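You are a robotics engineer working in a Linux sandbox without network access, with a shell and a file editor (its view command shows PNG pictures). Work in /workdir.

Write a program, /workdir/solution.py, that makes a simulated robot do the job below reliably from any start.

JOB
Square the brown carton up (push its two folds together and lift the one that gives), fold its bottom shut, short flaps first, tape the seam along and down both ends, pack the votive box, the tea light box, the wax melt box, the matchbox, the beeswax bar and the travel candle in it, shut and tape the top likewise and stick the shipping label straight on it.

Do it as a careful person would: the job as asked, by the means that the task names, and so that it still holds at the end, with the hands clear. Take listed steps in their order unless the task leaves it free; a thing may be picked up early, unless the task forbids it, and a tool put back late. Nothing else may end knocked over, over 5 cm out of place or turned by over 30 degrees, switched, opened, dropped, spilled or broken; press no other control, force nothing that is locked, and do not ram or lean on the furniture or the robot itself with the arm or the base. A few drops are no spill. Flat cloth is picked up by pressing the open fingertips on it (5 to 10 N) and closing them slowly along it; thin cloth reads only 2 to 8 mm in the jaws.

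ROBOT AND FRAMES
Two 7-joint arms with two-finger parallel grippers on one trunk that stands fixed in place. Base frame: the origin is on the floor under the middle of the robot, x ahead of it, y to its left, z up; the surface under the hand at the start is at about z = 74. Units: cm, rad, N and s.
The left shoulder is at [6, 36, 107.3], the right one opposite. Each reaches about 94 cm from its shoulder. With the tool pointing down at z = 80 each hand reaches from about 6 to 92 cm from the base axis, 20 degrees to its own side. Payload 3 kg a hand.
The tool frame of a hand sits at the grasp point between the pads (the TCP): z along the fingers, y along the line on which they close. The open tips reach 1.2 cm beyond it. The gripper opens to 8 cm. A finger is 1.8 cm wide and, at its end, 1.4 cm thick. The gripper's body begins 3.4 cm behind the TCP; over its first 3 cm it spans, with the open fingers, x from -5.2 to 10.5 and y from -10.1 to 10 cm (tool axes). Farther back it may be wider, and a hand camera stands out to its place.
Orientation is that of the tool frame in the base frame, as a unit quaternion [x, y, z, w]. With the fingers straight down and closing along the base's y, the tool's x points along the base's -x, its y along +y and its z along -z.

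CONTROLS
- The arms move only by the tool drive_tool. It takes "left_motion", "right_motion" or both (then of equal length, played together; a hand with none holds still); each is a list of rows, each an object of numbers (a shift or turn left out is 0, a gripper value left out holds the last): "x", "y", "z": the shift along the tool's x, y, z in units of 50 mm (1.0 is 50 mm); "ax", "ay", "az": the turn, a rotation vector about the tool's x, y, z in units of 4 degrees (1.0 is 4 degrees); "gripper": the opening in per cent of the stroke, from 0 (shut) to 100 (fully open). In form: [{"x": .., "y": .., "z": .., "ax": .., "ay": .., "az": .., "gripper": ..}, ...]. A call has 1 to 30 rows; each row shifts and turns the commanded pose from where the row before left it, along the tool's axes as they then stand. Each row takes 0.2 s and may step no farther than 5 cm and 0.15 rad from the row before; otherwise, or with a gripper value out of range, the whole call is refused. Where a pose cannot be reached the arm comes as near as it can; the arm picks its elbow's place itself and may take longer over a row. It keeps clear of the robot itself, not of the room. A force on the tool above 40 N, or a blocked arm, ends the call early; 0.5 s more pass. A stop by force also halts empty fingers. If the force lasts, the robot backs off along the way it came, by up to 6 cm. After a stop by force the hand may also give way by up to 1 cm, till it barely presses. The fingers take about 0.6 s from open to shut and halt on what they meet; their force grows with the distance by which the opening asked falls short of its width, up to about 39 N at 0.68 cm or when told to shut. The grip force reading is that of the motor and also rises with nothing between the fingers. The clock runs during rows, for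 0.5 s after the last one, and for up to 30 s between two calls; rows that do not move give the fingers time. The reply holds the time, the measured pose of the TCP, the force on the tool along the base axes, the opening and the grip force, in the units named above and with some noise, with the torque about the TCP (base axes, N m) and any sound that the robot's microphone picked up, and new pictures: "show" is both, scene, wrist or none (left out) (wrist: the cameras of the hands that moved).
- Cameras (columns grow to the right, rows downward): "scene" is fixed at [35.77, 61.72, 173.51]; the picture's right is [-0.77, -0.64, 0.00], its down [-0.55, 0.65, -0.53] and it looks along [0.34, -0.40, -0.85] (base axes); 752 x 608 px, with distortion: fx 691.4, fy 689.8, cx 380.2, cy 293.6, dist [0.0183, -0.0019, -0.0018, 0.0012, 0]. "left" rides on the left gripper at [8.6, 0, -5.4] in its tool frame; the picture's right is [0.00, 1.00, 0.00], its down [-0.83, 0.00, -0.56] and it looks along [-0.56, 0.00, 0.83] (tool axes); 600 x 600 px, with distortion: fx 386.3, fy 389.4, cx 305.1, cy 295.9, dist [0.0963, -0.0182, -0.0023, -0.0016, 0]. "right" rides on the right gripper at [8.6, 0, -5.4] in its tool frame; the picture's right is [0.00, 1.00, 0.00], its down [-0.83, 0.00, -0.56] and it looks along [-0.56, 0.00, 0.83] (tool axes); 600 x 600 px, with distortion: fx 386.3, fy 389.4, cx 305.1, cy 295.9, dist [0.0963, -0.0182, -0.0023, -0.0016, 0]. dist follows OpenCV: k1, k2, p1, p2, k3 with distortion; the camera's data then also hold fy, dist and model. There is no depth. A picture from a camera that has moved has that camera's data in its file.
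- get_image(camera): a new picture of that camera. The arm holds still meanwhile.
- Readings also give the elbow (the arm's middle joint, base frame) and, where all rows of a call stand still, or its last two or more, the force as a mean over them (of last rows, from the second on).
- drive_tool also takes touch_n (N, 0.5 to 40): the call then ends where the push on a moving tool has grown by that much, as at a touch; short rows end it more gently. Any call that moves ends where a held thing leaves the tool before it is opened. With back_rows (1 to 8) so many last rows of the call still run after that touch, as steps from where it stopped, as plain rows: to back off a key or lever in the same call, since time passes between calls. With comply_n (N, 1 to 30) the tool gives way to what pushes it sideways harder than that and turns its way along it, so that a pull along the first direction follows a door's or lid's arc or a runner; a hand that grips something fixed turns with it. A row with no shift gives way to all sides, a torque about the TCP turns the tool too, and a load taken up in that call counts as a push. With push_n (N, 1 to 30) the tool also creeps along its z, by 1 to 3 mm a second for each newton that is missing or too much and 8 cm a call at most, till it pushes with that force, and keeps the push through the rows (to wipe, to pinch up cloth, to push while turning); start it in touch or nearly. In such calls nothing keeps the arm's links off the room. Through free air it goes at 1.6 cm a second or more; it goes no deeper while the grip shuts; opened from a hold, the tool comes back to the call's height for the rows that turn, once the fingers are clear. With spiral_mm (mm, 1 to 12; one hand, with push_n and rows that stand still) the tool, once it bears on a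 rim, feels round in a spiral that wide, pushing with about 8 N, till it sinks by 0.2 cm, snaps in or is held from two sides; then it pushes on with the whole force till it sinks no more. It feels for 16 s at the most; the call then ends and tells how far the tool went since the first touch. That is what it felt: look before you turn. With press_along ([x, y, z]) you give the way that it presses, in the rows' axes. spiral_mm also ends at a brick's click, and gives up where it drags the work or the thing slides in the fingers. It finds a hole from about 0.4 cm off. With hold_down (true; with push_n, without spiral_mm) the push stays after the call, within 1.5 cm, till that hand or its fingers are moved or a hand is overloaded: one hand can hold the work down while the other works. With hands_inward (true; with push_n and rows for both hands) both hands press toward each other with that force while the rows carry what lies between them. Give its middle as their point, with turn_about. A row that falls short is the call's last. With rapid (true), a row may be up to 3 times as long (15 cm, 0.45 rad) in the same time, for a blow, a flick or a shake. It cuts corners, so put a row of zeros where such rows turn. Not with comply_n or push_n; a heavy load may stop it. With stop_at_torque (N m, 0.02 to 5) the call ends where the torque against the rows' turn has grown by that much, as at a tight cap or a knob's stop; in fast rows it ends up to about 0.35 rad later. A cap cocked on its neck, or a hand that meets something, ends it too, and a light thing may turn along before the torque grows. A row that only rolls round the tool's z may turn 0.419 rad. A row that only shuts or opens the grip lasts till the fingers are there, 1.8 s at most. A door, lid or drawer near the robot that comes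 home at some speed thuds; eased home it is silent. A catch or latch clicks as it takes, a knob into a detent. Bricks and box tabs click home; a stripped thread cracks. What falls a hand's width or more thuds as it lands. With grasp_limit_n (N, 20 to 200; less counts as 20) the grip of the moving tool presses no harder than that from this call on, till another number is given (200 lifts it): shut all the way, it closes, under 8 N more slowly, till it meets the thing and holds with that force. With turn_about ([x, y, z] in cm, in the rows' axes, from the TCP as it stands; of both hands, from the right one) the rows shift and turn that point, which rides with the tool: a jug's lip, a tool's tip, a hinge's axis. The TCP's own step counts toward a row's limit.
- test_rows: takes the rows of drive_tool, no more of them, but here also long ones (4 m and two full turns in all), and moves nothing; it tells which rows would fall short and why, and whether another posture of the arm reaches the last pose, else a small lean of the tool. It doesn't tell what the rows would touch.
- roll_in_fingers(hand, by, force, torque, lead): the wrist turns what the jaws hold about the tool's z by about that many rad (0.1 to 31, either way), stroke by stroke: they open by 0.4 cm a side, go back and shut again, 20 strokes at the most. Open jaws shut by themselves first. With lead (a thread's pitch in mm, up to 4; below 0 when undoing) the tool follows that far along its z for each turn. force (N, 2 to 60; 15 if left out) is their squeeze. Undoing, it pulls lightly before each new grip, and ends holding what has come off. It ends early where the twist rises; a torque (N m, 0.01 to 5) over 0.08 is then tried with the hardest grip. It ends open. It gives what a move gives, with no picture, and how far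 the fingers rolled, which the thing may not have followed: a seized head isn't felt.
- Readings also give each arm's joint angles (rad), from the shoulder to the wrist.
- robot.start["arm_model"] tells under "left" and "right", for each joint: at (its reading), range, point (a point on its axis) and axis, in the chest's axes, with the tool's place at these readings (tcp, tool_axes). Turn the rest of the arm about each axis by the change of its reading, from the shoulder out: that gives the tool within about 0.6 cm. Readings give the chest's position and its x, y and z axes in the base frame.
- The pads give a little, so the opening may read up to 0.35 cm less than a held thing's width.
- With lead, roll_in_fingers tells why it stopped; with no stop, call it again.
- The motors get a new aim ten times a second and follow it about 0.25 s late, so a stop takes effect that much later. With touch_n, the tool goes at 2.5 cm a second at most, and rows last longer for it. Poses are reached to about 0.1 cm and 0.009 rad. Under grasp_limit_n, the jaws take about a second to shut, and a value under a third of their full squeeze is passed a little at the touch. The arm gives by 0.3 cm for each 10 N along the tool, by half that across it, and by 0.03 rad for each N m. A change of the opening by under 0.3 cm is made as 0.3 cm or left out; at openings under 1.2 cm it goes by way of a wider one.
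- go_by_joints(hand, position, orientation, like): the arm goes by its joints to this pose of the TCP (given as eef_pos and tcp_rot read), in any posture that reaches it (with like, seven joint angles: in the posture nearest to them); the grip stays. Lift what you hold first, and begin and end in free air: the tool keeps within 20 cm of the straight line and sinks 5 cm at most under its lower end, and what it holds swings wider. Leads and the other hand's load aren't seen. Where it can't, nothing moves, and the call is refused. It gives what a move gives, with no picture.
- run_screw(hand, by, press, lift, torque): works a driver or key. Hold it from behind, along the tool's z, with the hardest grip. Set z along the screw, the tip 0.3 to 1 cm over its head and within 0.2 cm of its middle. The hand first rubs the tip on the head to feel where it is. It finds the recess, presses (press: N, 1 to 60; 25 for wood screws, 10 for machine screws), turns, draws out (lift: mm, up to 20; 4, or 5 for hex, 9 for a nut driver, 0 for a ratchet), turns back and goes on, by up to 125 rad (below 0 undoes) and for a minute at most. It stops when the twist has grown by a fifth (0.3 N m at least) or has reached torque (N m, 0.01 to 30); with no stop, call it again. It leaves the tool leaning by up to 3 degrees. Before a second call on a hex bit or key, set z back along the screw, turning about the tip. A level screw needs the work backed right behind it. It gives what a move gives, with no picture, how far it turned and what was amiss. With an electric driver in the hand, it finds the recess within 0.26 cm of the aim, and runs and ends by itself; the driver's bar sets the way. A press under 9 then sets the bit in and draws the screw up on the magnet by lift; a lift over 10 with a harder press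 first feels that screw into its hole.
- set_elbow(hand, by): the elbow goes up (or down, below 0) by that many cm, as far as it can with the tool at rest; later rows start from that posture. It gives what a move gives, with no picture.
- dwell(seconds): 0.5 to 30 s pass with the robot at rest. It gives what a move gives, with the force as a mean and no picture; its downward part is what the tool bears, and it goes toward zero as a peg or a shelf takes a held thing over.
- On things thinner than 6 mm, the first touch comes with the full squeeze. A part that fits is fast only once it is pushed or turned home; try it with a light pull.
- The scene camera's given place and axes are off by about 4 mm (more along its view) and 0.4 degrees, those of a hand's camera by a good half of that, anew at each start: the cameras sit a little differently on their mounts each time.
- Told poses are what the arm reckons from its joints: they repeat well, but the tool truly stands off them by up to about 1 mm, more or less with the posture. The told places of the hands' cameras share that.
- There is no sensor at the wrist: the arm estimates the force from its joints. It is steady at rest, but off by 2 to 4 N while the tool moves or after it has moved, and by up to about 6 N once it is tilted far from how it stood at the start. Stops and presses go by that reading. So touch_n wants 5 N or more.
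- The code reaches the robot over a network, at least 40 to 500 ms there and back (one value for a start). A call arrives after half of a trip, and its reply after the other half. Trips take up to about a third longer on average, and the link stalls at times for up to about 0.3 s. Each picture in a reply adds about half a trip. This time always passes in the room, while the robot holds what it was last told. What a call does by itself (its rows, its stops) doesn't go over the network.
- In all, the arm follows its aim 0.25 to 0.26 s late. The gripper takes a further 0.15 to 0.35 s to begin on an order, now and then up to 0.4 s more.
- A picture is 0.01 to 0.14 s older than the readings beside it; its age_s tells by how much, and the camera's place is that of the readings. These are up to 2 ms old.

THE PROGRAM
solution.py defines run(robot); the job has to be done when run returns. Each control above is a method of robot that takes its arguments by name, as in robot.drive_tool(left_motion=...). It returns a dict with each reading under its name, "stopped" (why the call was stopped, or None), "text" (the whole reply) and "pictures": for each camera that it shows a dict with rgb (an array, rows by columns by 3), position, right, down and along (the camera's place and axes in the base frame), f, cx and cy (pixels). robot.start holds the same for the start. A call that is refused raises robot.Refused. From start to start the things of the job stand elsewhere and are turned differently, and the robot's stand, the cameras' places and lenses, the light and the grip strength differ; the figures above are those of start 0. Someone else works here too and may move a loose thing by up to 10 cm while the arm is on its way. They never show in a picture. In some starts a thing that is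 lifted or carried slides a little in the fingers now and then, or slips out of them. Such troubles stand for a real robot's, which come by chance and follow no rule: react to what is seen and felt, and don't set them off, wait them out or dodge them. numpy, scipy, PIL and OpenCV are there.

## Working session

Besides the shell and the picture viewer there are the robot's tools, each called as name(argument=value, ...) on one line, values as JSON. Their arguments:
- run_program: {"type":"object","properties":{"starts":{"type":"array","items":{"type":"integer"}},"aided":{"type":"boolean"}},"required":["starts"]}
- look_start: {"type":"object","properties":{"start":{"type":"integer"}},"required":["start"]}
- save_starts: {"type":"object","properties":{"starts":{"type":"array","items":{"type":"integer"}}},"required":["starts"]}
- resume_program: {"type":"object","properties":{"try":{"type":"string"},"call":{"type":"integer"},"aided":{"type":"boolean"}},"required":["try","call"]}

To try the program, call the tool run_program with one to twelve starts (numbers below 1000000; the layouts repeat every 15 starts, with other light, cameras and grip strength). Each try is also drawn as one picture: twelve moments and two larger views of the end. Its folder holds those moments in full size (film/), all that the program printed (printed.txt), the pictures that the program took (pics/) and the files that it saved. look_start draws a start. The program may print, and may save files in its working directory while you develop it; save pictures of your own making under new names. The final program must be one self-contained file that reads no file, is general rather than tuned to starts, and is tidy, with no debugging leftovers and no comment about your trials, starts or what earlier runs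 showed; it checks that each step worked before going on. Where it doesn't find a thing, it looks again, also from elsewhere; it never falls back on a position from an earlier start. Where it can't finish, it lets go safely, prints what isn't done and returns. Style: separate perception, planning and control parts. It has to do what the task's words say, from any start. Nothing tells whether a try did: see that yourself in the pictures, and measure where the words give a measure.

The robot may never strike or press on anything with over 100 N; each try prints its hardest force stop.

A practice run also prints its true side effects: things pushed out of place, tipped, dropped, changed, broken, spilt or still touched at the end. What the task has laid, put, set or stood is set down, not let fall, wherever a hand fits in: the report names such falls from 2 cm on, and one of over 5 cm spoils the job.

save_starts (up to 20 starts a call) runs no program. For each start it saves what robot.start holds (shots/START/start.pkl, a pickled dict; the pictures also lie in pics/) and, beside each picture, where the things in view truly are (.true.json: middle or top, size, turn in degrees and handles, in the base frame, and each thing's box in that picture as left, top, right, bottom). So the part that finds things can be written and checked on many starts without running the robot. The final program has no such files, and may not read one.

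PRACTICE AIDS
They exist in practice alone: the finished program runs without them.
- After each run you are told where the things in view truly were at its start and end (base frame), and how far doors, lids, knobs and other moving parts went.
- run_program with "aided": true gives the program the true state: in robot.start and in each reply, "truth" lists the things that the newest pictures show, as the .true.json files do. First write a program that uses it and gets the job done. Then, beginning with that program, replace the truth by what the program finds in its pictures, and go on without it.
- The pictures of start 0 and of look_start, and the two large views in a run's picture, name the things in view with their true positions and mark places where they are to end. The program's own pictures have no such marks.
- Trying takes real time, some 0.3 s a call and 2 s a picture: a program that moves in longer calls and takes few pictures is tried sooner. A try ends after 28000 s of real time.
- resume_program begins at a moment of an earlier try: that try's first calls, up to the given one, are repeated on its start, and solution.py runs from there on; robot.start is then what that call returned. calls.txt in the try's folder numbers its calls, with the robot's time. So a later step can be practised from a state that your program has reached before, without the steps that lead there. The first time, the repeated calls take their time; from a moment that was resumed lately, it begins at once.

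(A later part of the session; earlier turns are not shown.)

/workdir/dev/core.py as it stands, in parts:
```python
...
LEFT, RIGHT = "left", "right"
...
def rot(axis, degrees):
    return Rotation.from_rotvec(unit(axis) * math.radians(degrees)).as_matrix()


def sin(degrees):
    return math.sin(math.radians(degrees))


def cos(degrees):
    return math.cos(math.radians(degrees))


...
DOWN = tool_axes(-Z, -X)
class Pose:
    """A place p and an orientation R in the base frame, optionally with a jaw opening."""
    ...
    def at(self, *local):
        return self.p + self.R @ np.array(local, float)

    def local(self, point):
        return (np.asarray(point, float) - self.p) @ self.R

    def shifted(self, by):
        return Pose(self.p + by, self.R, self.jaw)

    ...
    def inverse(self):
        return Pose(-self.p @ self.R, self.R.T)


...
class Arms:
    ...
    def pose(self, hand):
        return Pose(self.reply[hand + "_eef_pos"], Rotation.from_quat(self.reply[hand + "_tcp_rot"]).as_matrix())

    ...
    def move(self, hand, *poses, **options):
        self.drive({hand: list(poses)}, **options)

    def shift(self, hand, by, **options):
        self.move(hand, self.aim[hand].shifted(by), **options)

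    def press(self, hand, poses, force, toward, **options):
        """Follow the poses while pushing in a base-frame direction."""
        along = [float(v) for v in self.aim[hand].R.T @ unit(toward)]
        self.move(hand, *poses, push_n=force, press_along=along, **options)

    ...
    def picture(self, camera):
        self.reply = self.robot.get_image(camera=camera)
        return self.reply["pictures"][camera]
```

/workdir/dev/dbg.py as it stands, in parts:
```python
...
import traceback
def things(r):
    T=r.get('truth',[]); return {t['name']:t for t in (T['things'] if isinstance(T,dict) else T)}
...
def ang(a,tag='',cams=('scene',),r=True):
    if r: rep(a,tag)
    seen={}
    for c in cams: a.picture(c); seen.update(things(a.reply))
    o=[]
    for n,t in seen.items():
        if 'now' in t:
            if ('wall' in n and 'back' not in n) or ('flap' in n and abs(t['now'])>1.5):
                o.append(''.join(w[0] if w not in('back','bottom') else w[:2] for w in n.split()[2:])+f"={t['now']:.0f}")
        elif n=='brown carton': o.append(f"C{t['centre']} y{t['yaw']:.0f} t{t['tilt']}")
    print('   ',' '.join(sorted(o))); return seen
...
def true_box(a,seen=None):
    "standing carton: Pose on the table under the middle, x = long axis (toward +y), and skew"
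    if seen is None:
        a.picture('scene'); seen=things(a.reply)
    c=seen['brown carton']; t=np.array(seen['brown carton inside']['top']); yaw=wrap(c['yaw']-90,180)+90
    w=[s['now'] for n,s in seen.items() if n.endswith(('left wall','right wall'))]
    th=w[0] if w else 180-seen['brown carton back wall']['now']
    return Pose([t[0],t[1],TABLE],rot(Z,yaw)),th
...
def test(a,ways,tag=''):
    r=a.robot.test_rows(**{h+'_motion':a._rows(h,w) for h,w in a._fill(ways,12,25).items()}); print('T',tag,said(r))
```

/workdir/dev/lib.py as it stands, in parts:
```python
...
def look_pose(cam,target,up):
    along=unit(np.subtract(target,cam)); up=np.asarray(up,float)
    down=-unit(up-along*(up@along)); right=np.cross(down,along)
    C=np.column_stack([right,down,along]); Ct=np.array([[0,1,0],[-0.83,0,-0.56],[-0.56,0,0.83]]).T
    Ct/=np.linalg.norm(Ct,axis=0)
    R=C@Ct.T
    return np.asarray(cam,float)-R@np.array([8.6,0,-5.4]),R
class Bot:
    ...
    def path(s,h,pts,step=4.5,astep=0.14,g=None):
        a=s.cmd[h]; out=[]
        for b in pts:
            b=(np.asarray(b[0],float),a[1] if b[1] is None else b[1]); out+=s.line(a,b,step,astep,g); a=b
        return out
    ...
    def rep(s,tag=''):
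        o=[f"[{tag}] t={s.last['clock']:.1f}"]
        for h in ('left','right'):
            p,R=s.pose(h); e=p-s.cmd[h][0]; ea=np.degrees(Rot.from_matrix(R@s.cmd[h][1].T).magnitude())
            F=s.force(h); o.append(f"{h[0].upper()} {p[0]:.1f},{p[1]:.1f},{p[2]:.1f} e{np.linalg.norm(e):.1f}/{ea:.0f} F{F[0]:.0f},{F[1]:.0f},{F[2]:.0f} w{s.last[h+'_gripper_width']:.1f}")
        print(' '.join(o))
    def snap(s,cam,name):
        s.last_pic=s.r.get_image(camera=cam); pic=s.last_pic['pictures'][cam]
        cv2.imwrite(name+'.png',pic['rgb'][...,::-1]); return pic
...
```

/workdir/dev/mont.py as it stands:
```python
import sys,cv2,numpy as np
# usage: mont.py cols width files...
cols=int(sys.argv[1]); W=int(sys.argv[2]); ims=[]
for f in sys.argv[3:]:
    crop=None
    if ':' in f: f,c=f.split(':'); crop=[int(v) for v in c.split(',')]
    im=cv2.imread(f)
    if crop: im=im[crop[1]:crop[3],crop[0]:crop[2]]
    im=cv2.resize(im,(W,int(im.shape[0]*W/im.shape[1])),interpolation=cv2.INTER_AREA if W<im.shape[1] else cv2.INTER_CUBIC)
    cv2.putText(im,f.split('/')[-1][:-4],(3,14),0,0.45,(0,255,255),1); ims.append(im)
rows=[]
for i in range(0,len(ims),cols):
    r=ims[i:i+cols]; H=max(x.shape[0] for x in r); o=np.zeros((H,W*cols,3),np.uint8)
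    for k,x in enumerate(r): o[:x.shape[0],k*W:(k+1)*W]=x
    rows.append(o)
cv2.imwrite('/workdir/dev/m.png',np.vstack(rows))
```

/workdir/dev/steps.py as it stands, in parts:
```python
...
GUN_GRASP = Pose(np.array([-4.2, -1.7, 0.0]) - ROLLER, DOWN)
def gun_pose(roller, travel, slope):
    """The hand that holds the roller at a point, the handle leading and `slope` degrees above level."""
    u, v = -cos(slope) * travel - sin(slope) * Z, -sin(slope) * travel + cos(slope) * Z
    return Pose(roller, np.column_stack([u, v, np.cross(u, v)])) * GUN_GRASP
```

resume_program(try="027_start1", call=136, aided=true)

```text
start 1: the program ran to its end; ended at 260 s after 12 calls; force stops 0; side effects: pc carton back bottom is still touched; pc carton front bottom is still touched; pc gun is still touched; picture: runs/028_start1/film.png
truly, at the start (base frame, cm): brown carton middle [73.0, 18.0, 74.2], turned -90.0 degrees; votive box middle [73.2, 57.1, 76.1], turned 25.0 degrees; brown carton inside top [68.5, 18.0, 82.3], turned -90.0 degrees; tea light box middle [73.5, 46.4, 75.7], turned -29.0 degrees; wax melt box middle [85.4, 47.4, 75.4], turned -173.0 degrees; matchbox middle [67.3, 34.0, 74.9], turned -155.0 degrees; beeswax bar middle [86.1, 36.8, 75.1], turned -153.0 degrees; travel candle middle [65.2, 56.2, 75.8], turned 12.0 degrees; shipping label middle [77.5, -34.0, 81.5], turned -90.0 degrees; red tape gun middle [73.9, -19.1, 76.9], turned 10.0 degrees; brown carton right bottom flap middle [64.3, -1.0, 74.5], turned to -0.0 degrees (shut 90.0, open 0.0); brown carton right wall middle [73.0, -1.0, 74.5], turned to 2.0 degrees (shut 90.0, open 0.0); brown carton back bottom flap middle [63.9, 2.0, 75.1], turned to 0.0 degrees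 (shut 90.0, open 0.0); brown carton back wall middle [73.0, 2.0, 75.1], turned to 178.0 degrees (shut 90.0, open 0.0); brown carton right top flap middle [81.7, -1.0, 74.5], turned to -0.0 degrees (shut 90.0, open 0.0); brown carton back top flap middle [82.1, 2.0, 75.1], turned to 0.0 degrees (shut 90.0, open 0.0)
truly, at the end (base frame, cm): brown carton middle [56.5, 3.3, 87.1], turned -92.0 degrees; brown carton inside top [64.7, 3.0, 91.6], turned -92.0 degrees; wax melt box middle [85.4, 47.4, 75.4], turned -173.0 degrees; beeswax bar middle [86.1, 36.8, 75.1], turned -153.0 degrees; shipping label middle [77.5, -34.0, 81.5], turned -90.0 degrees; brown carton left bottom flap middle [64.9, 10.0, 91.8], turned to 90.0 degrees (shut 90.0, open 0.0); red tape gun middle [64.6, -3.0, 108.6], turned -90.0 degrees; brown carton front bottom flap middle [60.6, 3.2, 92.2], turned to 90.3 degrees (shut 90.0, open 0.0); brown carton back bottom flap middle [68.8, 2.6, 92.2], turned to 90.3 degrees (shut 90.0, open 0.0); brown carton left wall middle [65.2, 14.1, 87.1], turned to 89.2 degrees (shut 90.0, open 0.0); brown carton back wall middle [72.9, 2.5, 87.1], turned to 90.8 degrees (shut 90.0, open 0.0); brown carton right bottom flap middle [64.5, -4.2, 91.8], turned to 90.0 degrees (shut 90.0, open 0.0); brown carton right wall middle [64.3, -8.3, 87.1], turned to 89.2 degrees (shut 90.0, open 0.0); brown carton back top flap middle [72.8, 2.5, 78.0], turned to 1.5 degrees (shut 90.0, open 0.0); brown carton front top flap middle [56.6, 3.3, 78.0], turned to 1.1 degrees (shut 90.0, open 0.0); brown carton right top flap middle [64.3, -8.3, 78.4], turned to 0.3 degrees (shut 90.0, open 0.0)
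truly, parts that move: brown carton right bottom flap turns from 90 (shut) to 0 (open) degrees: -0 at the start, -0 to 90 on the way, 90 at the end; brown carton right wall turns from 90 (shut) to 0 (open) degrees: 2 at the start, 2 to 89.2 on the way, 89.2 at the end; brown carton back bottom flap turns from 90 (shut) to 0 (open) degrees: 0 at the start, 0 to 90.3 on the way, 90.3 at the end; brown carton back wall turns from 90 (shut) to 0 (open) degrees: 178 at the start, 90.8 to 178 on the way, 90.8 at the end; brown carton right top flap turns from 90 (shut) to 0 (open) degrees: -0 at the start, -0 to 0.3 on the way, 0.3 at the end; brown carton back top flap turns from 90 (shut) to 0 (open) degrees: 0 at the start, 0 to 1.6 on the way, 1.5 at the end; brown carton front bottom flap turns from 90 (shut) to 0 (open) degrees: 86 at the start, 51.1 to 90.3 on the way, 90.3 at the end; brown carton left bottom flap turns from 90 (shut) to 0 (open) degrees: 89.5 at the start, 87.9 to 90 on the way, 90 at the end
heard: rip
[wall] L 65.0,8.8,93.8 e0.0/0 F-1,-0,25 w7.9 R 63.5,-11.8,106.3 e0.0/0 F-3,-5,-2 w2.2 ['heard: rip']
    C[56.6, 3.3, 87.1] y-92 t90 babof=90 batf=2 fbof=90 lbof=90 lw=89 rbof=90 rw=89
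heard: rip, rip
[edge] L 65.0,8.8,93.8 e0.0/0 F-1,-0,24 w7.9 R 63.4,-11.1,109.9 e0.0/0 F-2,-5,-1 w2.2 ['heard: rip, rip']
    C[56.6, 3.3, 87.1] y-92 t90 babof=90 batf=2 fbof=90 lbof=90 lw=89 rbof=90 rw=89
[-11.77674275   0.05988273  -1.05898993]
[top] L 65.0,8.8,93.8 e0.0/0 F-1,-0,25 w7.9 R 63.6,-3.8,112.1 e0.3/2 F-2,-1,-2 w2.2 ['heard: rip']
    C[56.6, 3.3, 87.1] y-92 t90 babof=90 batf=2 fbof=90 lbof=90 lw=89 rbof=90 rw=89
FAILED right hand out of reach, approached as far as the arm can: row 14 (row 14: the arm would meet the robot's body; short by 0.2 cm and 0.0 rad) ['run:17', 'press:185', 'move:177']
[fail] L 65.0,8.8,93.8 e0.0/0 F-1,-1,24 w7.9 R 63.9,-0.0,111.9 e0.0/0 F-1,-2,9 w2.2 ['heard: rip']
    C[56.5, 3.3, 87.1] y-92 t90 babof=90 fbof=90 lbof=90 lw=89 rbof=90 rw=89
```

```bash
cd /workdir; python3 dev/mont.py 4 400 $(ls runs/028_start1/pics/*left.png | tail -3) $(ls runs/028_start1/film/*.png | tail -1) $(ls runs/028_start1/pics/*scene.png | tail -4 | sed 's/$/:130,20,530,420/')
```

```text
(no output)
```

View /workdir/dev/m.png

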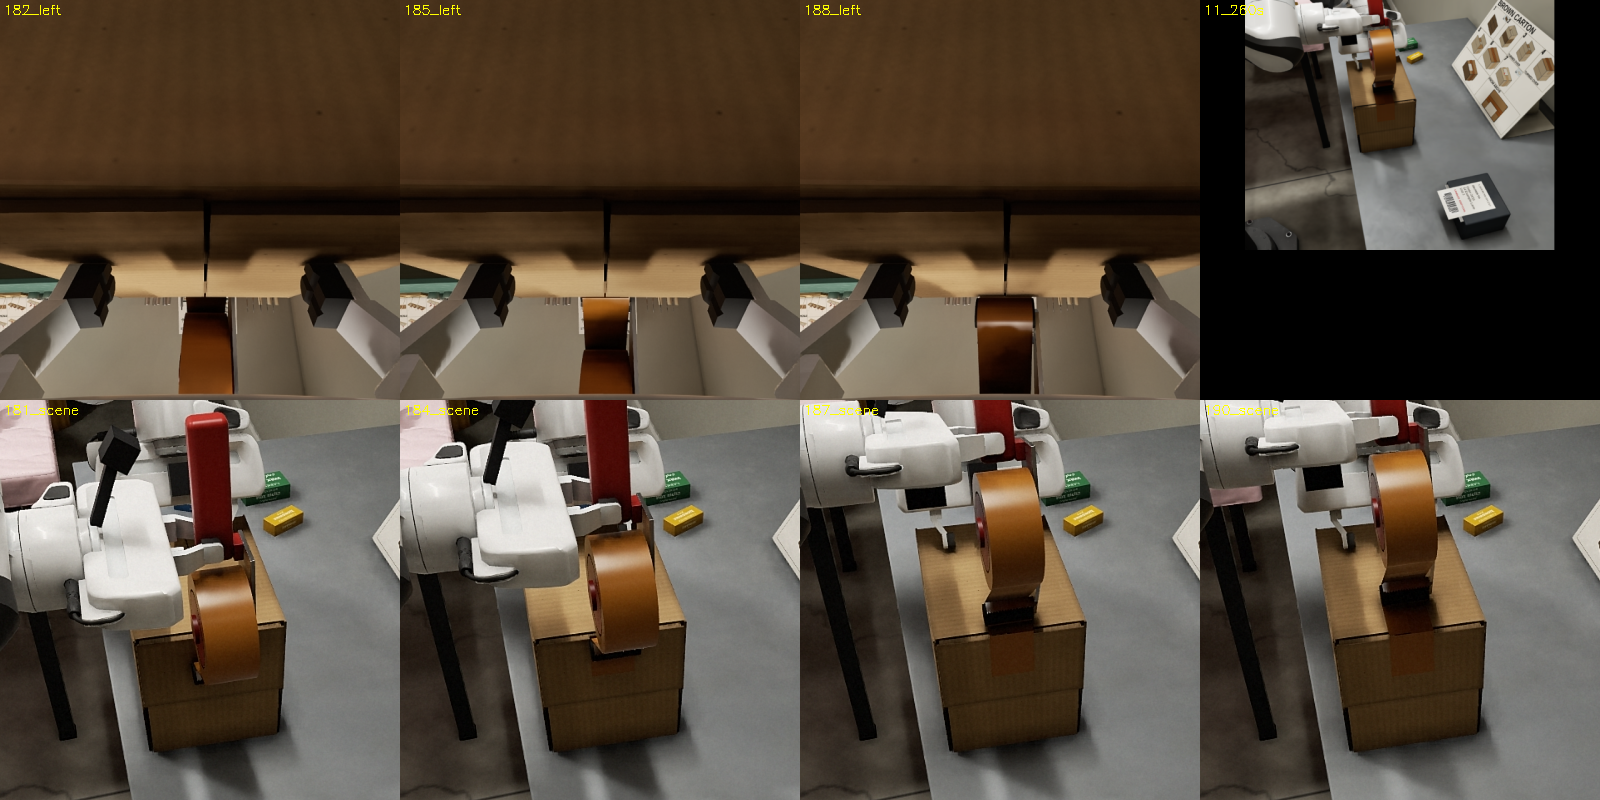

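```bash
cd /workdir
cat > solution.py <<'EOF'
import sys
sys.path.insert(0,'/workdir/dev')
from steps import *
@guarded
def run(arms):
    rim=Pose([64.75-0.8,2.9,92.4],rot(Z,88))
    e1, e2 = rim.R[:, 0], rim.R[:, 1]
    def g(s,h,th): return gun_pose(rim.at(s,0,h),e1,th)
    def rol(): return rim.local((arms.pose(RIGHT)*GUN_GRASP.inverse()).p)
    def look(t):
        print(np.round(rol(),2),end=''); s=ang(arms,t)
    look('s')
    arms.shift(LEFT,3*Z+1*Y,step=0.6); look('letgo')
    arms.move(LEFT,arms.aim[LEFT].shifted(6*Z+25*Y),Pose([55,52,104],DOWN))
    s,_,h=rol()
    arms.press(RIGHT,[g(2,h,55)],12,-Z,step=0.8); look('mid')
    s,_,h=rol()
    arms.press(RIGHT,[g(10.3,h,30)],12,-Z,step=0.8); look('end')
    s,_,h=rol()
    arms.move(RIGHT,*[g(11.2+1.15*sin(t),h-1.15+1.15*cos(t),30) for t in (0,30,60,90)],step=0.4); look('corner')
    arms.move(RIGHT,g(12.2,-4.5,30),step=0.4); look('down')
    for th in (40,50,60):
        arms.move(RIGHT,g(12.2,-4.5,th),turn=3); look(th)
    arms.shift(RIGHT,3*e1,step=0.6); look('away')
EOF
```

```text
(no output)
```

resume_program(try="028_start1", call=148, aided=true)

```text
start 1: the program crashed; ended at 273 s after 6 calls; force stops 0; side effects: pc gun is still touched; picture: runs/029_start1/film.png
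truly, at the start (base frame, cm): brown carton middle [73.0, 18.0, 74.2], turned -90.0 degrees; votive box middle [73.2, 57.1, 76.1], turned 25.0 degrees; brown carton inside top [68.5, 18.0, 82.3], turned -90.0 degrees; tea light box middle [73.5, 46.4, 75.7], turned -29.0 degrees; wax melt box middle [85.4, 47.4, 75.4], turned -173.0 degrees; matchbox middle [67.3, 34.0, 74.9], turned -155.0 degrees; beeswax bar middle [86.1, 36.8, 75.1], turned -153.0 degrees; travel candle middle [65.2, 56.2, 75.8], turned 12.0 degrees; shipping label middle [77.5, -34.0, 81.5], turned -90.0 degrees; red tape gun middle [73.9, -19.1, 76.9], turned 10.0 degrees; brown carton right bottom flap middle [64.3, -1.0, 74.5], turned to -0.0 degrees (shut 90.0, open 0.0); brown carton right wall middle [73.0, -1.0, 74.5], turned to 2.0 degrees (shut 90.0, open 0.0); brown carton back bottom flap middle [63.9, 2.0, 75.1], turned to 0.0 degrees (shut 90.0, open 0.0); brown carton back wall middle [73.0, 2.0, 75.1], turned to 178.0 degrees (shut 90.0, open 0.0); brown carton right top flap middle [81.7, -1.0, 74.5], turned to -0.0 degrees (shut 90.0, open 0.0); brown carton back top flap middle [82.1, 2.0, 75.1], turned to 0.0 degrees (shut 90.0, open 0.0)
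truly, at the end (base frame, cm): brown carton middle [56.5, 3.3, 87.1], turned -92.0 degrees; brown carton inside top [64.7, 3.0, 91.6], turned -92.0 degrees; tea light box middle [73.5, 46.4, 75.7], turned -29.0 degrees; wax melt box middle [85.4, 47.4, 75.4], turned -173.0 degrees; beeswax bar middle [86.1, 36.8, 75.1], turned -153.0 degrees; travel candle middle [65.2, 56.2, 75.8], turned 12.0 degrees; shipping label middle [77.5, -34.0, 81.5], turned -90.0 degrees; red tape gun middle [65.0, 8.8, 108.0], turned -92.0 degrees; brown carton left bottom flap middle [64.9, 10.0, 91.8], turned to 90.0 degrees (shut 90.0, open 0.0); brown carton front bottom flap middle [60.6, 3.2, 92.2], turned to 90.3 degrees (shut 90.0, open 0.0); brown carton back bottom flap middle [68.8, 2.7, 92.2], turned to 90.3 degrees (shut 90.0, open 0.0); brown carton left wall middle [65.1, 14.1, 87.1], turned to 89.2 degrees (shut 90.0, open 0.0); brown carton right bottom flap middle [64.5, -4.2, 91.8], turned to 90.0 degrees (shut 90.0, open 0.0); brown carton back wall middle [72.8, 2.5, 87.1], turned to 90.8 degrees (shut 90.0, open 0.0); brown carton right wall middle [64.3, -8.3, 87.1], turned to 89.2 degrees (shut 90.0, open 0.0); brown carton left top flap middle [65.1, 14.1, 78.4], turned to 0.0 degrees (shut 90.0, open 0.0)
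truly, parts that move: brown carton right bottom flap turns from 90 (shut) to 0 (open) degrees: -0 at the start, -0 to 90 on the way, 90 at the end; brown carton right wall turns from 90 (shut) to 0 (open) degrees: 2 at the start, 2 to 89.2 on the way, 89.2 at the end; brown carton back bottom flap turns from 90 (shut) to 0 (open) degrees: 0 at the start, 0 to 90.3 on the way, 90.3 at the end; brown carton back wall turns from 90 (shut) to 0 (open) degrees: 178 at the start, 90.8 to 178 on the way, 90.8 at the end; brown carton right top flap turns from 90 (shut) to 0 (open) degrees: -0 at the start, -0 to 0.3 on the way, 0.3 at the end; brown carton back top flap turns from 90 (shut) to 0 (open) degrees: 0 at the start, 0 to 1.6 on the way, 1.1 at the end; brown carton left bottom flap turns from 90 (shut) to 0 (open) degrees: 90 at the start, 90 to 90 on the way, 90 at the end; brown carton front bottom flap turns from 90 (shut) to 0 (open) degrees: 90.3 at the start, 90.3 to 90.3 on the way, 90.3 at the end
[-5.75 -0.14  0.99][s] L 65.0,8.9,93.8 e0.0/0 F-1,-1,24 w7.9 R 63.9,-0.0,111.9 e0.0/0 F-1,-2,9 w2.2 
    C[56.5, 3.3, 87.1] y-92 t90 babof=90 fbof=90 lbof=90 lw=89 rbof=90 rw=89
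[-5.72 -0.11  0.99][letgo] L 64.9,9.8,95.9 e1.0/0 F-2,0,-0 w8.0 R 63.9,-0.0,111.9 e0.0/0 F-2,-2,10 w2.2 
    C[56.4, 3.3, 87.1] y-92 t90 babof=90 fbof=90 ftf=2 lbof=90 lw=89 rbof=90 rw=89
[ 1.77 -0.05  0.96][mid] L 54.8,52.0,103.1 e0.9/0 F0,-1,2 w8.0 R 64.4,12.6,110.3 e0.0/0 F-2,-3,8 w2.2 ['heard: rip, rip']
    C[56.5, 3.3, 87.1] y-92 t90 babof=90 fbof=90 lbof=90 lw=89 rbof=90 rw=89
Traceback (most recent call last):
  File "/workdir/dev/dbg.py", line 27, in run
    try: f(a)
         ~^^^
  File "solution.py", line 17, in run
    s,_,h=rol()
          ~~~^^
  File "solution.py", line 9, in rol
    def rol(): return rim.local((arms.pose(RIGHT)*GUN_GRASP.inverse()).p)
                                 ~~~~~~~~~^^^^^^^
  File "/workdir/dev/core.py", line 115, in pose
    return Pose(self.reply[hand + "_eef_pos"], Rotation.from_quat(self.reply[hand + "_tcp_rot"]).as_matrix())
                ~~~~~~~~~~^^^^^^^^^^^^^^^^^^^
KeyError: 'right_eef_pos'
```

```bash
cd /workdir; python3 - <<'EOF'
s=open('dev/core.py').read()
s=s.replace('''        self.reply = self.robot.get_image(camera=camera)
        return self.reply["pictures"][camera]''','''        self.shot = self.robot.get_image(camera=camera)
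        return self.shot["pictures"][camera]''')
open('dev/core.py','w').write(s)
s=open('dev/dbg.py').read()
s=s.replace("seen.update(things(a.reply))","seen.update(things(a.shot))").replace("seen=things(a.reply)","seen=things(a.shot)")
s=s.replace("('flap' in n and abs(t['now'])>1.5)","('flap' in n and abs(t['now'])>2.5 and not QUIET & {n.split()[3]})").replace("def things(r)","QUIET=set()\ndef things(r)")
open('dev/dbg.py','w').write(s)
s=open('solution.py').read()
a=s.index("    look('s')"); b=s.index("    s,_,h=rol()\n    arms.press(RIGHT,[g(10.3")
s=s[:a]+"    QUIET.add('bottom')\n"+s[b:]
open('solution.py','w').write(s)
EOF
tail -3 runs/029_start1/calls.txt
```

```text
152 267.8 s drive_tool
153 271.8 s drive_tool
154 272.2 s get_image
```

resume_program(try="029_start1", call=153, aided=true)

```text
start 1: the program ran to its end; ended at 294 s after 14 calls; force stops 0; side effects: pc gun is still touched; picture: runs/030_start1/film.png
truly, at the start (base frame, cm): brown carton middle [73.0, 18.0, 74.2], turned -90.0 degrees; votive box middle [73.2, 57.1, 76.1], turned 25.0 degrees; brown carton inside top [68.5, 18.0, 82.3], turned -90.0 degrees; tea light box middle [73.5, 46.4, 75.7], turned -29.0 degrees; wax melt box middle [85.4, 47.4, 75.4], turned -173.0 degrees; matchbox middle [67.3, 34.0, 74.9], turned -155.0 degrees; beeswax bar middle [86.1, 36.8, 75.1], turned -153.0 degrees; travel candle middle [65.2, 56.2, 75.8], turned 12.0 degrees; shipping label middle [77.5, -34.0, 81.5], turned -90.0 degrees; red tape gun middle [73.9, -19.1, 76.9], turned 10.0 degrees; brown carton right bottom flap middle [64.3, -1.0, 74.5], turned to -0.0 degrees (shut 90.0, open 0.0); brown carton right wall middle [73.0, -1.0, 74.5], turned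 to 2.0 degrees (shut 90.0, open 0.0); brown carton back bottom flap middle [63.9, 2.0, 75.1], turned to 0.0 degrees (shut 90.0, open 0.0); brown carton back wall middle [73.0, 2.0, 75.1], turned to 178.0 degrees (shut 90.0, open 0.0); brown carton right top flap middle [81.7, -1.0, 74.5], turned to -0.0 degrees (shut 90.0, open 0.0); brown carton back top flap middle [82.1, 2.0, 75.1], turned to 0.0 degrees (shut 90.0, open 0.0)
truly, at the end (base frame, cm): brown carton middle [56.4, 2.0, 87.1], turned -91.0 degrees; votive box middle [73.2, 57.1, 76.1], turned 25.0 degrees; brown carton inside top [64.6, 1.9, 91.6], turned -91.0 degrees; tea light box middle [73.5, 46.4, 75.7], turned -29.0 degrees; wax melt box middle [85.4, 47.4, 75.4], turned -173.0 degrees; beeswax bar middle [86.1, 36.8, 75.1], turned -153.0 degrees; travel candle middle [65.2, 56.2, 75.8], turned 12.0 degrees; shipping label middle [77.5, -34.0, 81.5], turned -90.0 degrees; red tape gun middle [65.2, 20.9, 102.3], turned -92.0 degrees; brown carton left bottom flap middle [64.7, 8.9, 91.8], turned to 90.0 degrees (shut 90.0, open 0.0); brown carton left wall middle [64.8, 12.9, 87.1], turned to 89.1 degrees (shut 90.0, open 0.0); brown carton front bottom flap middle [60.5, 2.0, 92.2], turned to 90.3 degrees (shut 90.0, open 0.0); brown carton back bottom flap middle [68.7, 1.6, 92.2], turned to 90.3 degrees (shut 90.0, open 0.0); brown carton back wall middle [72.8, 1.5, 87.1], turned to 90.9 degrees (shut 90.0, open 0.0); brown carton right bottom flap middle [64.5, -5.4, 91.8], turned to 90.0 degrees (shut 90.0, open 0.0); brown carton front top flap middle [56.5, 2.0, 78.0], turned to 1.5 degrees (shut 90.0, open 0.0)
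truly, parts that move: brown carton right bottom flap turns from 90 (shut) to 0 (open) degrees: -0 at the start, -0 to 90 on the way, 90 at the end; brown carton right wall turns from 90 (shut) to 0 (open) degrees: 2 at the start, 2 to 89.2 on the way, 89.1 at the end; brown carton back bottom flap turns from 90 (shut) to 0 (open) degrees: 0 at the start, 0 to 90.3 on the way, 90.3 at the end; brown carton back wall turns from 90 (shut) to 0 (open) degrees: 178 at the start, 90.8 to 178 on the way, 90.9 at the end; brown carton right top flap turns from 90 (shut) to 0 (open) degrees: -0 at the start, -0 to 0.3 on the way, 0.3 at the end; brown carton back top flap turns from 90 (shut) to 0 (open) degrees: 0 at the start, 0 to 1.5 on the way, 1.1 at the end; brown carton left bottom flap turns from 90 (shut) to 0 (open) degrees: 90 at the start, 90 to 90 on the way, 90 at the end; brown carton front bottom flap turns from 90 (shut) to 0 (open) degrees: 90.3 at the start, 90.3 to 90.3 on the way, 90.3 at the end
[10.11  0.07  0.74][end] L 54.8,52.0,103.1 e0.0/0 F1,-1,-0 w8.0 R 64.8,27.4,105.1 e0.0/0 F-2,-3,6 w2.2 ['heard: rip, rip, rip']
    C[56.5, 3.3, 87.1] y-92 t90 lw=89
[12.86  0.12 -1.1 ][corner] L 54.8,52.0,103.1 e0.0/0 F2,0,-0 w8.0 R 64.8,29.5,104.0 e0.2/2 F-1,-0,-1 w2.2 
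    C[56.4, 2.0, 87.1] y-91 t90 lw=89
[12.87  0.12 -5.27][down] L 54.8,52.0,103.1 e0.0/0 F2,0,1 w8.0 R 64.8,29.5,99.8 e0.3/2 F-3,-1,-1 w2.2 
    C[56.4, 2.0, 87.1] y-91 t90 lw=89
[12.78  0.21 -5.15][40] L 54.8,52.0,103.1 e0.0/0 F2,0,1 w8.0 R 64.7,27.1,102.0 e0.3/2 F-2,-1,-3 w2.2 
    C[56.4, 2.0, 87.1] y-91 t90 lw=89
[12.78  0.18 -5.11][50] L 54.8,52.0,103.1 e0.0/0 F1,0,1 w8.0 R 64.7,24.4,103.8 e0.4/2 F-2,-1,-3 w2.2 
    C[56.4, 2.0, 87.1] y-91 t90 lw=89
[12.72  0.18 -5.17][60] L 54.8,52.0,103.1 e0.0/0 F2,0,1 w8.0 R 64.5,21.4,105.0 e0.5/2 F-2,-2,-2 w2.2 
    C[56.4, 2.0, 87.1] y-91 t90 lw=89
[15.69  0.31 -5.09][away] L 54.8,52.0,103.1 e0.0/0 F2,0,1 w8.0 R 64.5,24.3,105.1 e0.5/2 F-3,-0,-3 w2.2 
    C[56.4, 2.0, 87.1] y-91 t90 lw=89
```

```bash
cd /workdir; cat > solution.py <<'EOF'
import sys
sys.path.insert(0,'/workdir/dev')
from steps import *
import lib
@guarded
def run(arms):
    print(arms.reply['text'][-300:])
    p,R=lib.look_pose([80,34,95],[65,15,90],[0,0,-1])
    test(arms,{LEFT:[Pose(p,R)]})
    arms.move(LEFT,Pose(p+[0,14,0],R),Pose(p,R)); snap(arms,'left','a')
    arms.shift(RIGHT,5*Z+2*Y,step=1); rep(arms); snap(arms,'left','b')
EOF
python3 dev/mont.py 4 400 $(ls runs/030_start1/pics/*scene.png | tail -7 | sed -n '1p;2p;3p;7p'| sed 's/$/:130,0,480,350/')
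```

```text
(no output)
```

View /workdir/dev/m.png

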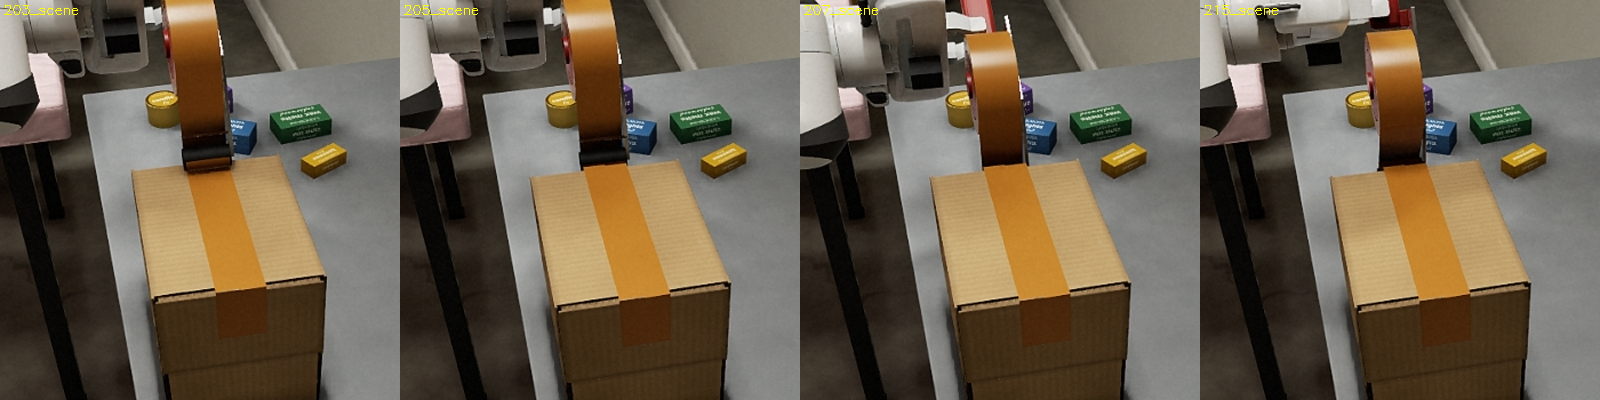

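resume_program(try="030_start1", call=166, aided=true)

```text
start 1: the program ran to its end; ended at 304 s after 5 calls; force stops 0; side effects: pc gun is still touched; picture: runs/031_start1/film.png
truly, at the start (base frame, cm): brown carton middle [73.0, 18.0, 74.2], turned -90.0 degrees; votive box middle [73.2, 57.1, 76.1], turned 25.0 degrees; brown carton inside top [68.5, 18.0, 82.3], turned -90.0 degrees; tea light box middle [73.5, 46.4, 75.7], turned -29.0 degrees; wax melt box middle [85.4, 47.4, 75.4], turned -173.0 degrees; matchbox middle [67.3, 34.0, 74.9], turned -155.0 degrees; beeswax bar middle [86.1, 36.8, 75.1], turned -153.0 degrees; travel candle middle [65.2, 56.2, 75.8], turned 12.0 degrees; shipping label middle [77.5, -34.0, 81.5], turned -90.0 degrees; red tape gun middle [73.9, -19.1, 76.9], turned 10.0 degrees; brown carton right bottom flap middle [64.3, -1.0, 74.5], turned to -0.0 degrees (shut 90.0, open 0.0); brown carton right wall middle [73.0, -1.0, 74.5], turned to 2.0 degrees (shut 90.0, open 0.0); brown carton back bottom flap middle [63.9, 2.0, 75.1], turned to 0.0 degrees (shut 90.0, open 0.0); brown carton back wall middle [73.0, 2.0, 75.1], turned to 178.0 degrees (shut 90.0, open 0.0); brown carton right top flap middle [81.7, -1.0, 74.5], turned to -0.0 degrees (shut 90.0, open 0.0); brown carton back top flap middle [82.1, 2.0, 75.1], turned to 0.0 degrees (shut 90.0, open 0.0)
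truly, at the end (base frame, cm): brown carton middle [56.4, 2.0, 87.1], turned -91.0 degrees; votive box middle [73.2, 57.1, 76.1], turned 25.0 degrees; brown carton inside top [64.6, 1.9, 91.6], turned -91.0 degrees; tea light box middle [73.5, 46.4, 75.7], turned -29.0 degrees; wax melt box middle [85.4, 47.4, 75.4], turned -173.0 degrees; beeswax bar middle [86.1, 36.8, 75.1], turned -153.0 degrees; travel candle middle [65.2, 56.2, 75.8], turned 12.0 degrees; shipping label middle [77.5, -34.0, 81.5], turned -90.0 degrees; red tape gun middle [65.3, 22.9, 107.3], turned -92.0 degrees; brown carton left wall middle [64.8, 12.9, 87.1], turned to 89.1 degrees (shut 90.0, open 0.0); brown carton left bottom flap middle [64.7, 8.9, 91.8], turned to 90.0 degrees (shut 90.0, open 0.0); brown carton left top flap middle [64.8, 12.9, 78.4], turned to 0.0 degrees (shut 90.0, open 0.0); brown carton back bottom flap middle [68.7, 1.6, 92.2], turned to 90.3 degrees (shut 90.0, open 0.0); brown carton back wall middle [72.8, 1.5, 87.1], turned to 90.9 degrees (shut 90.0, open 0.0); brown carton front bottom flap middle [60.5, 2.0, 92.2], turned to 90.3 degrees (shut 90.0, open 0.0); brown carton back top flap middle [72.7, 1.5, 78.0], turned to 1.1 degrees (shut 90.0, open 0.0)
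truly, parts that move: brown carton right bottom flap turns from 90 (shut) to 0 (open) degrees: -0 at the start, -0 to 90 on the way, 90 at the end; brown carton right wall turns from 90 (shut) to 0 (open) degrees: 2 at the start, 2 to 89.2 on the way, 89.1 at the end; brown carton back bottom flap turns from 90 (shut) to 0 (open) degrees: 0 at the start, 0 to 90.3 on the way, 90.3 at the end; brown carton back wall turns from 90 (shut) to 0 (open) degrees: 178 at the start, 90.8 to 178 on the way, 90.9 at the end; brown carton right top flap turns from 90 (shut) to 0 (open) degrees: -0 at the start, -0 to -0 on the way, -0 at the end; brown carton back top flap turns from 90 (shut) to 0 (open) degrees: 0 at the start, 0 to 1.1 on the way, 1.1 at the end; brown carton front bottom flap turns from 90 (shut) to 0 (open) degrees: 90.3 at the start, 90.3 to 90.3 on the way, 90.3 at the end; brown carton front top flap turns from 90 (shut) to 0 (open) degrees: 1.5 at the start, 1.5 to 1.5 on the way, 1.5 at the end
right_finger_force: 28.5
right_joint angles: [1.091, 0.817, -0.201, 1.302, -1.78, 0.997, -1.422]
right_elbow: [20.58, -11.39, 122.98]
right joints allow a turn about the tool's z of: [3.491, -2.094]
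chest position: [-0.0, -0.01, 107.29]
chest axes: [[1.0, 0.0, 0.0], [0.0, 1.0, 0.0], [0.0, 0.0, 1.0]]
T  every row is in reach
[] L 73.9,26.3,97.2 e0.1/0 F-2,1,1 w8.0 R 64.6,26.3,110.2 e0.1/0 F-2,-0,-1 w2.2
```

```bash
cd /workdir; python3 -c "
import cv2
for n in 'ab': cv2.imwrite(f'dev/{n}.png',cv2.imread(f'runs/031_start1/{n}.png')[::-1,::-1])"; python3 dev/mont.py 2 700 dev/a.png:130,130,500,500 dev/b.png:130,130,500,500
```

```text
(no output)
```

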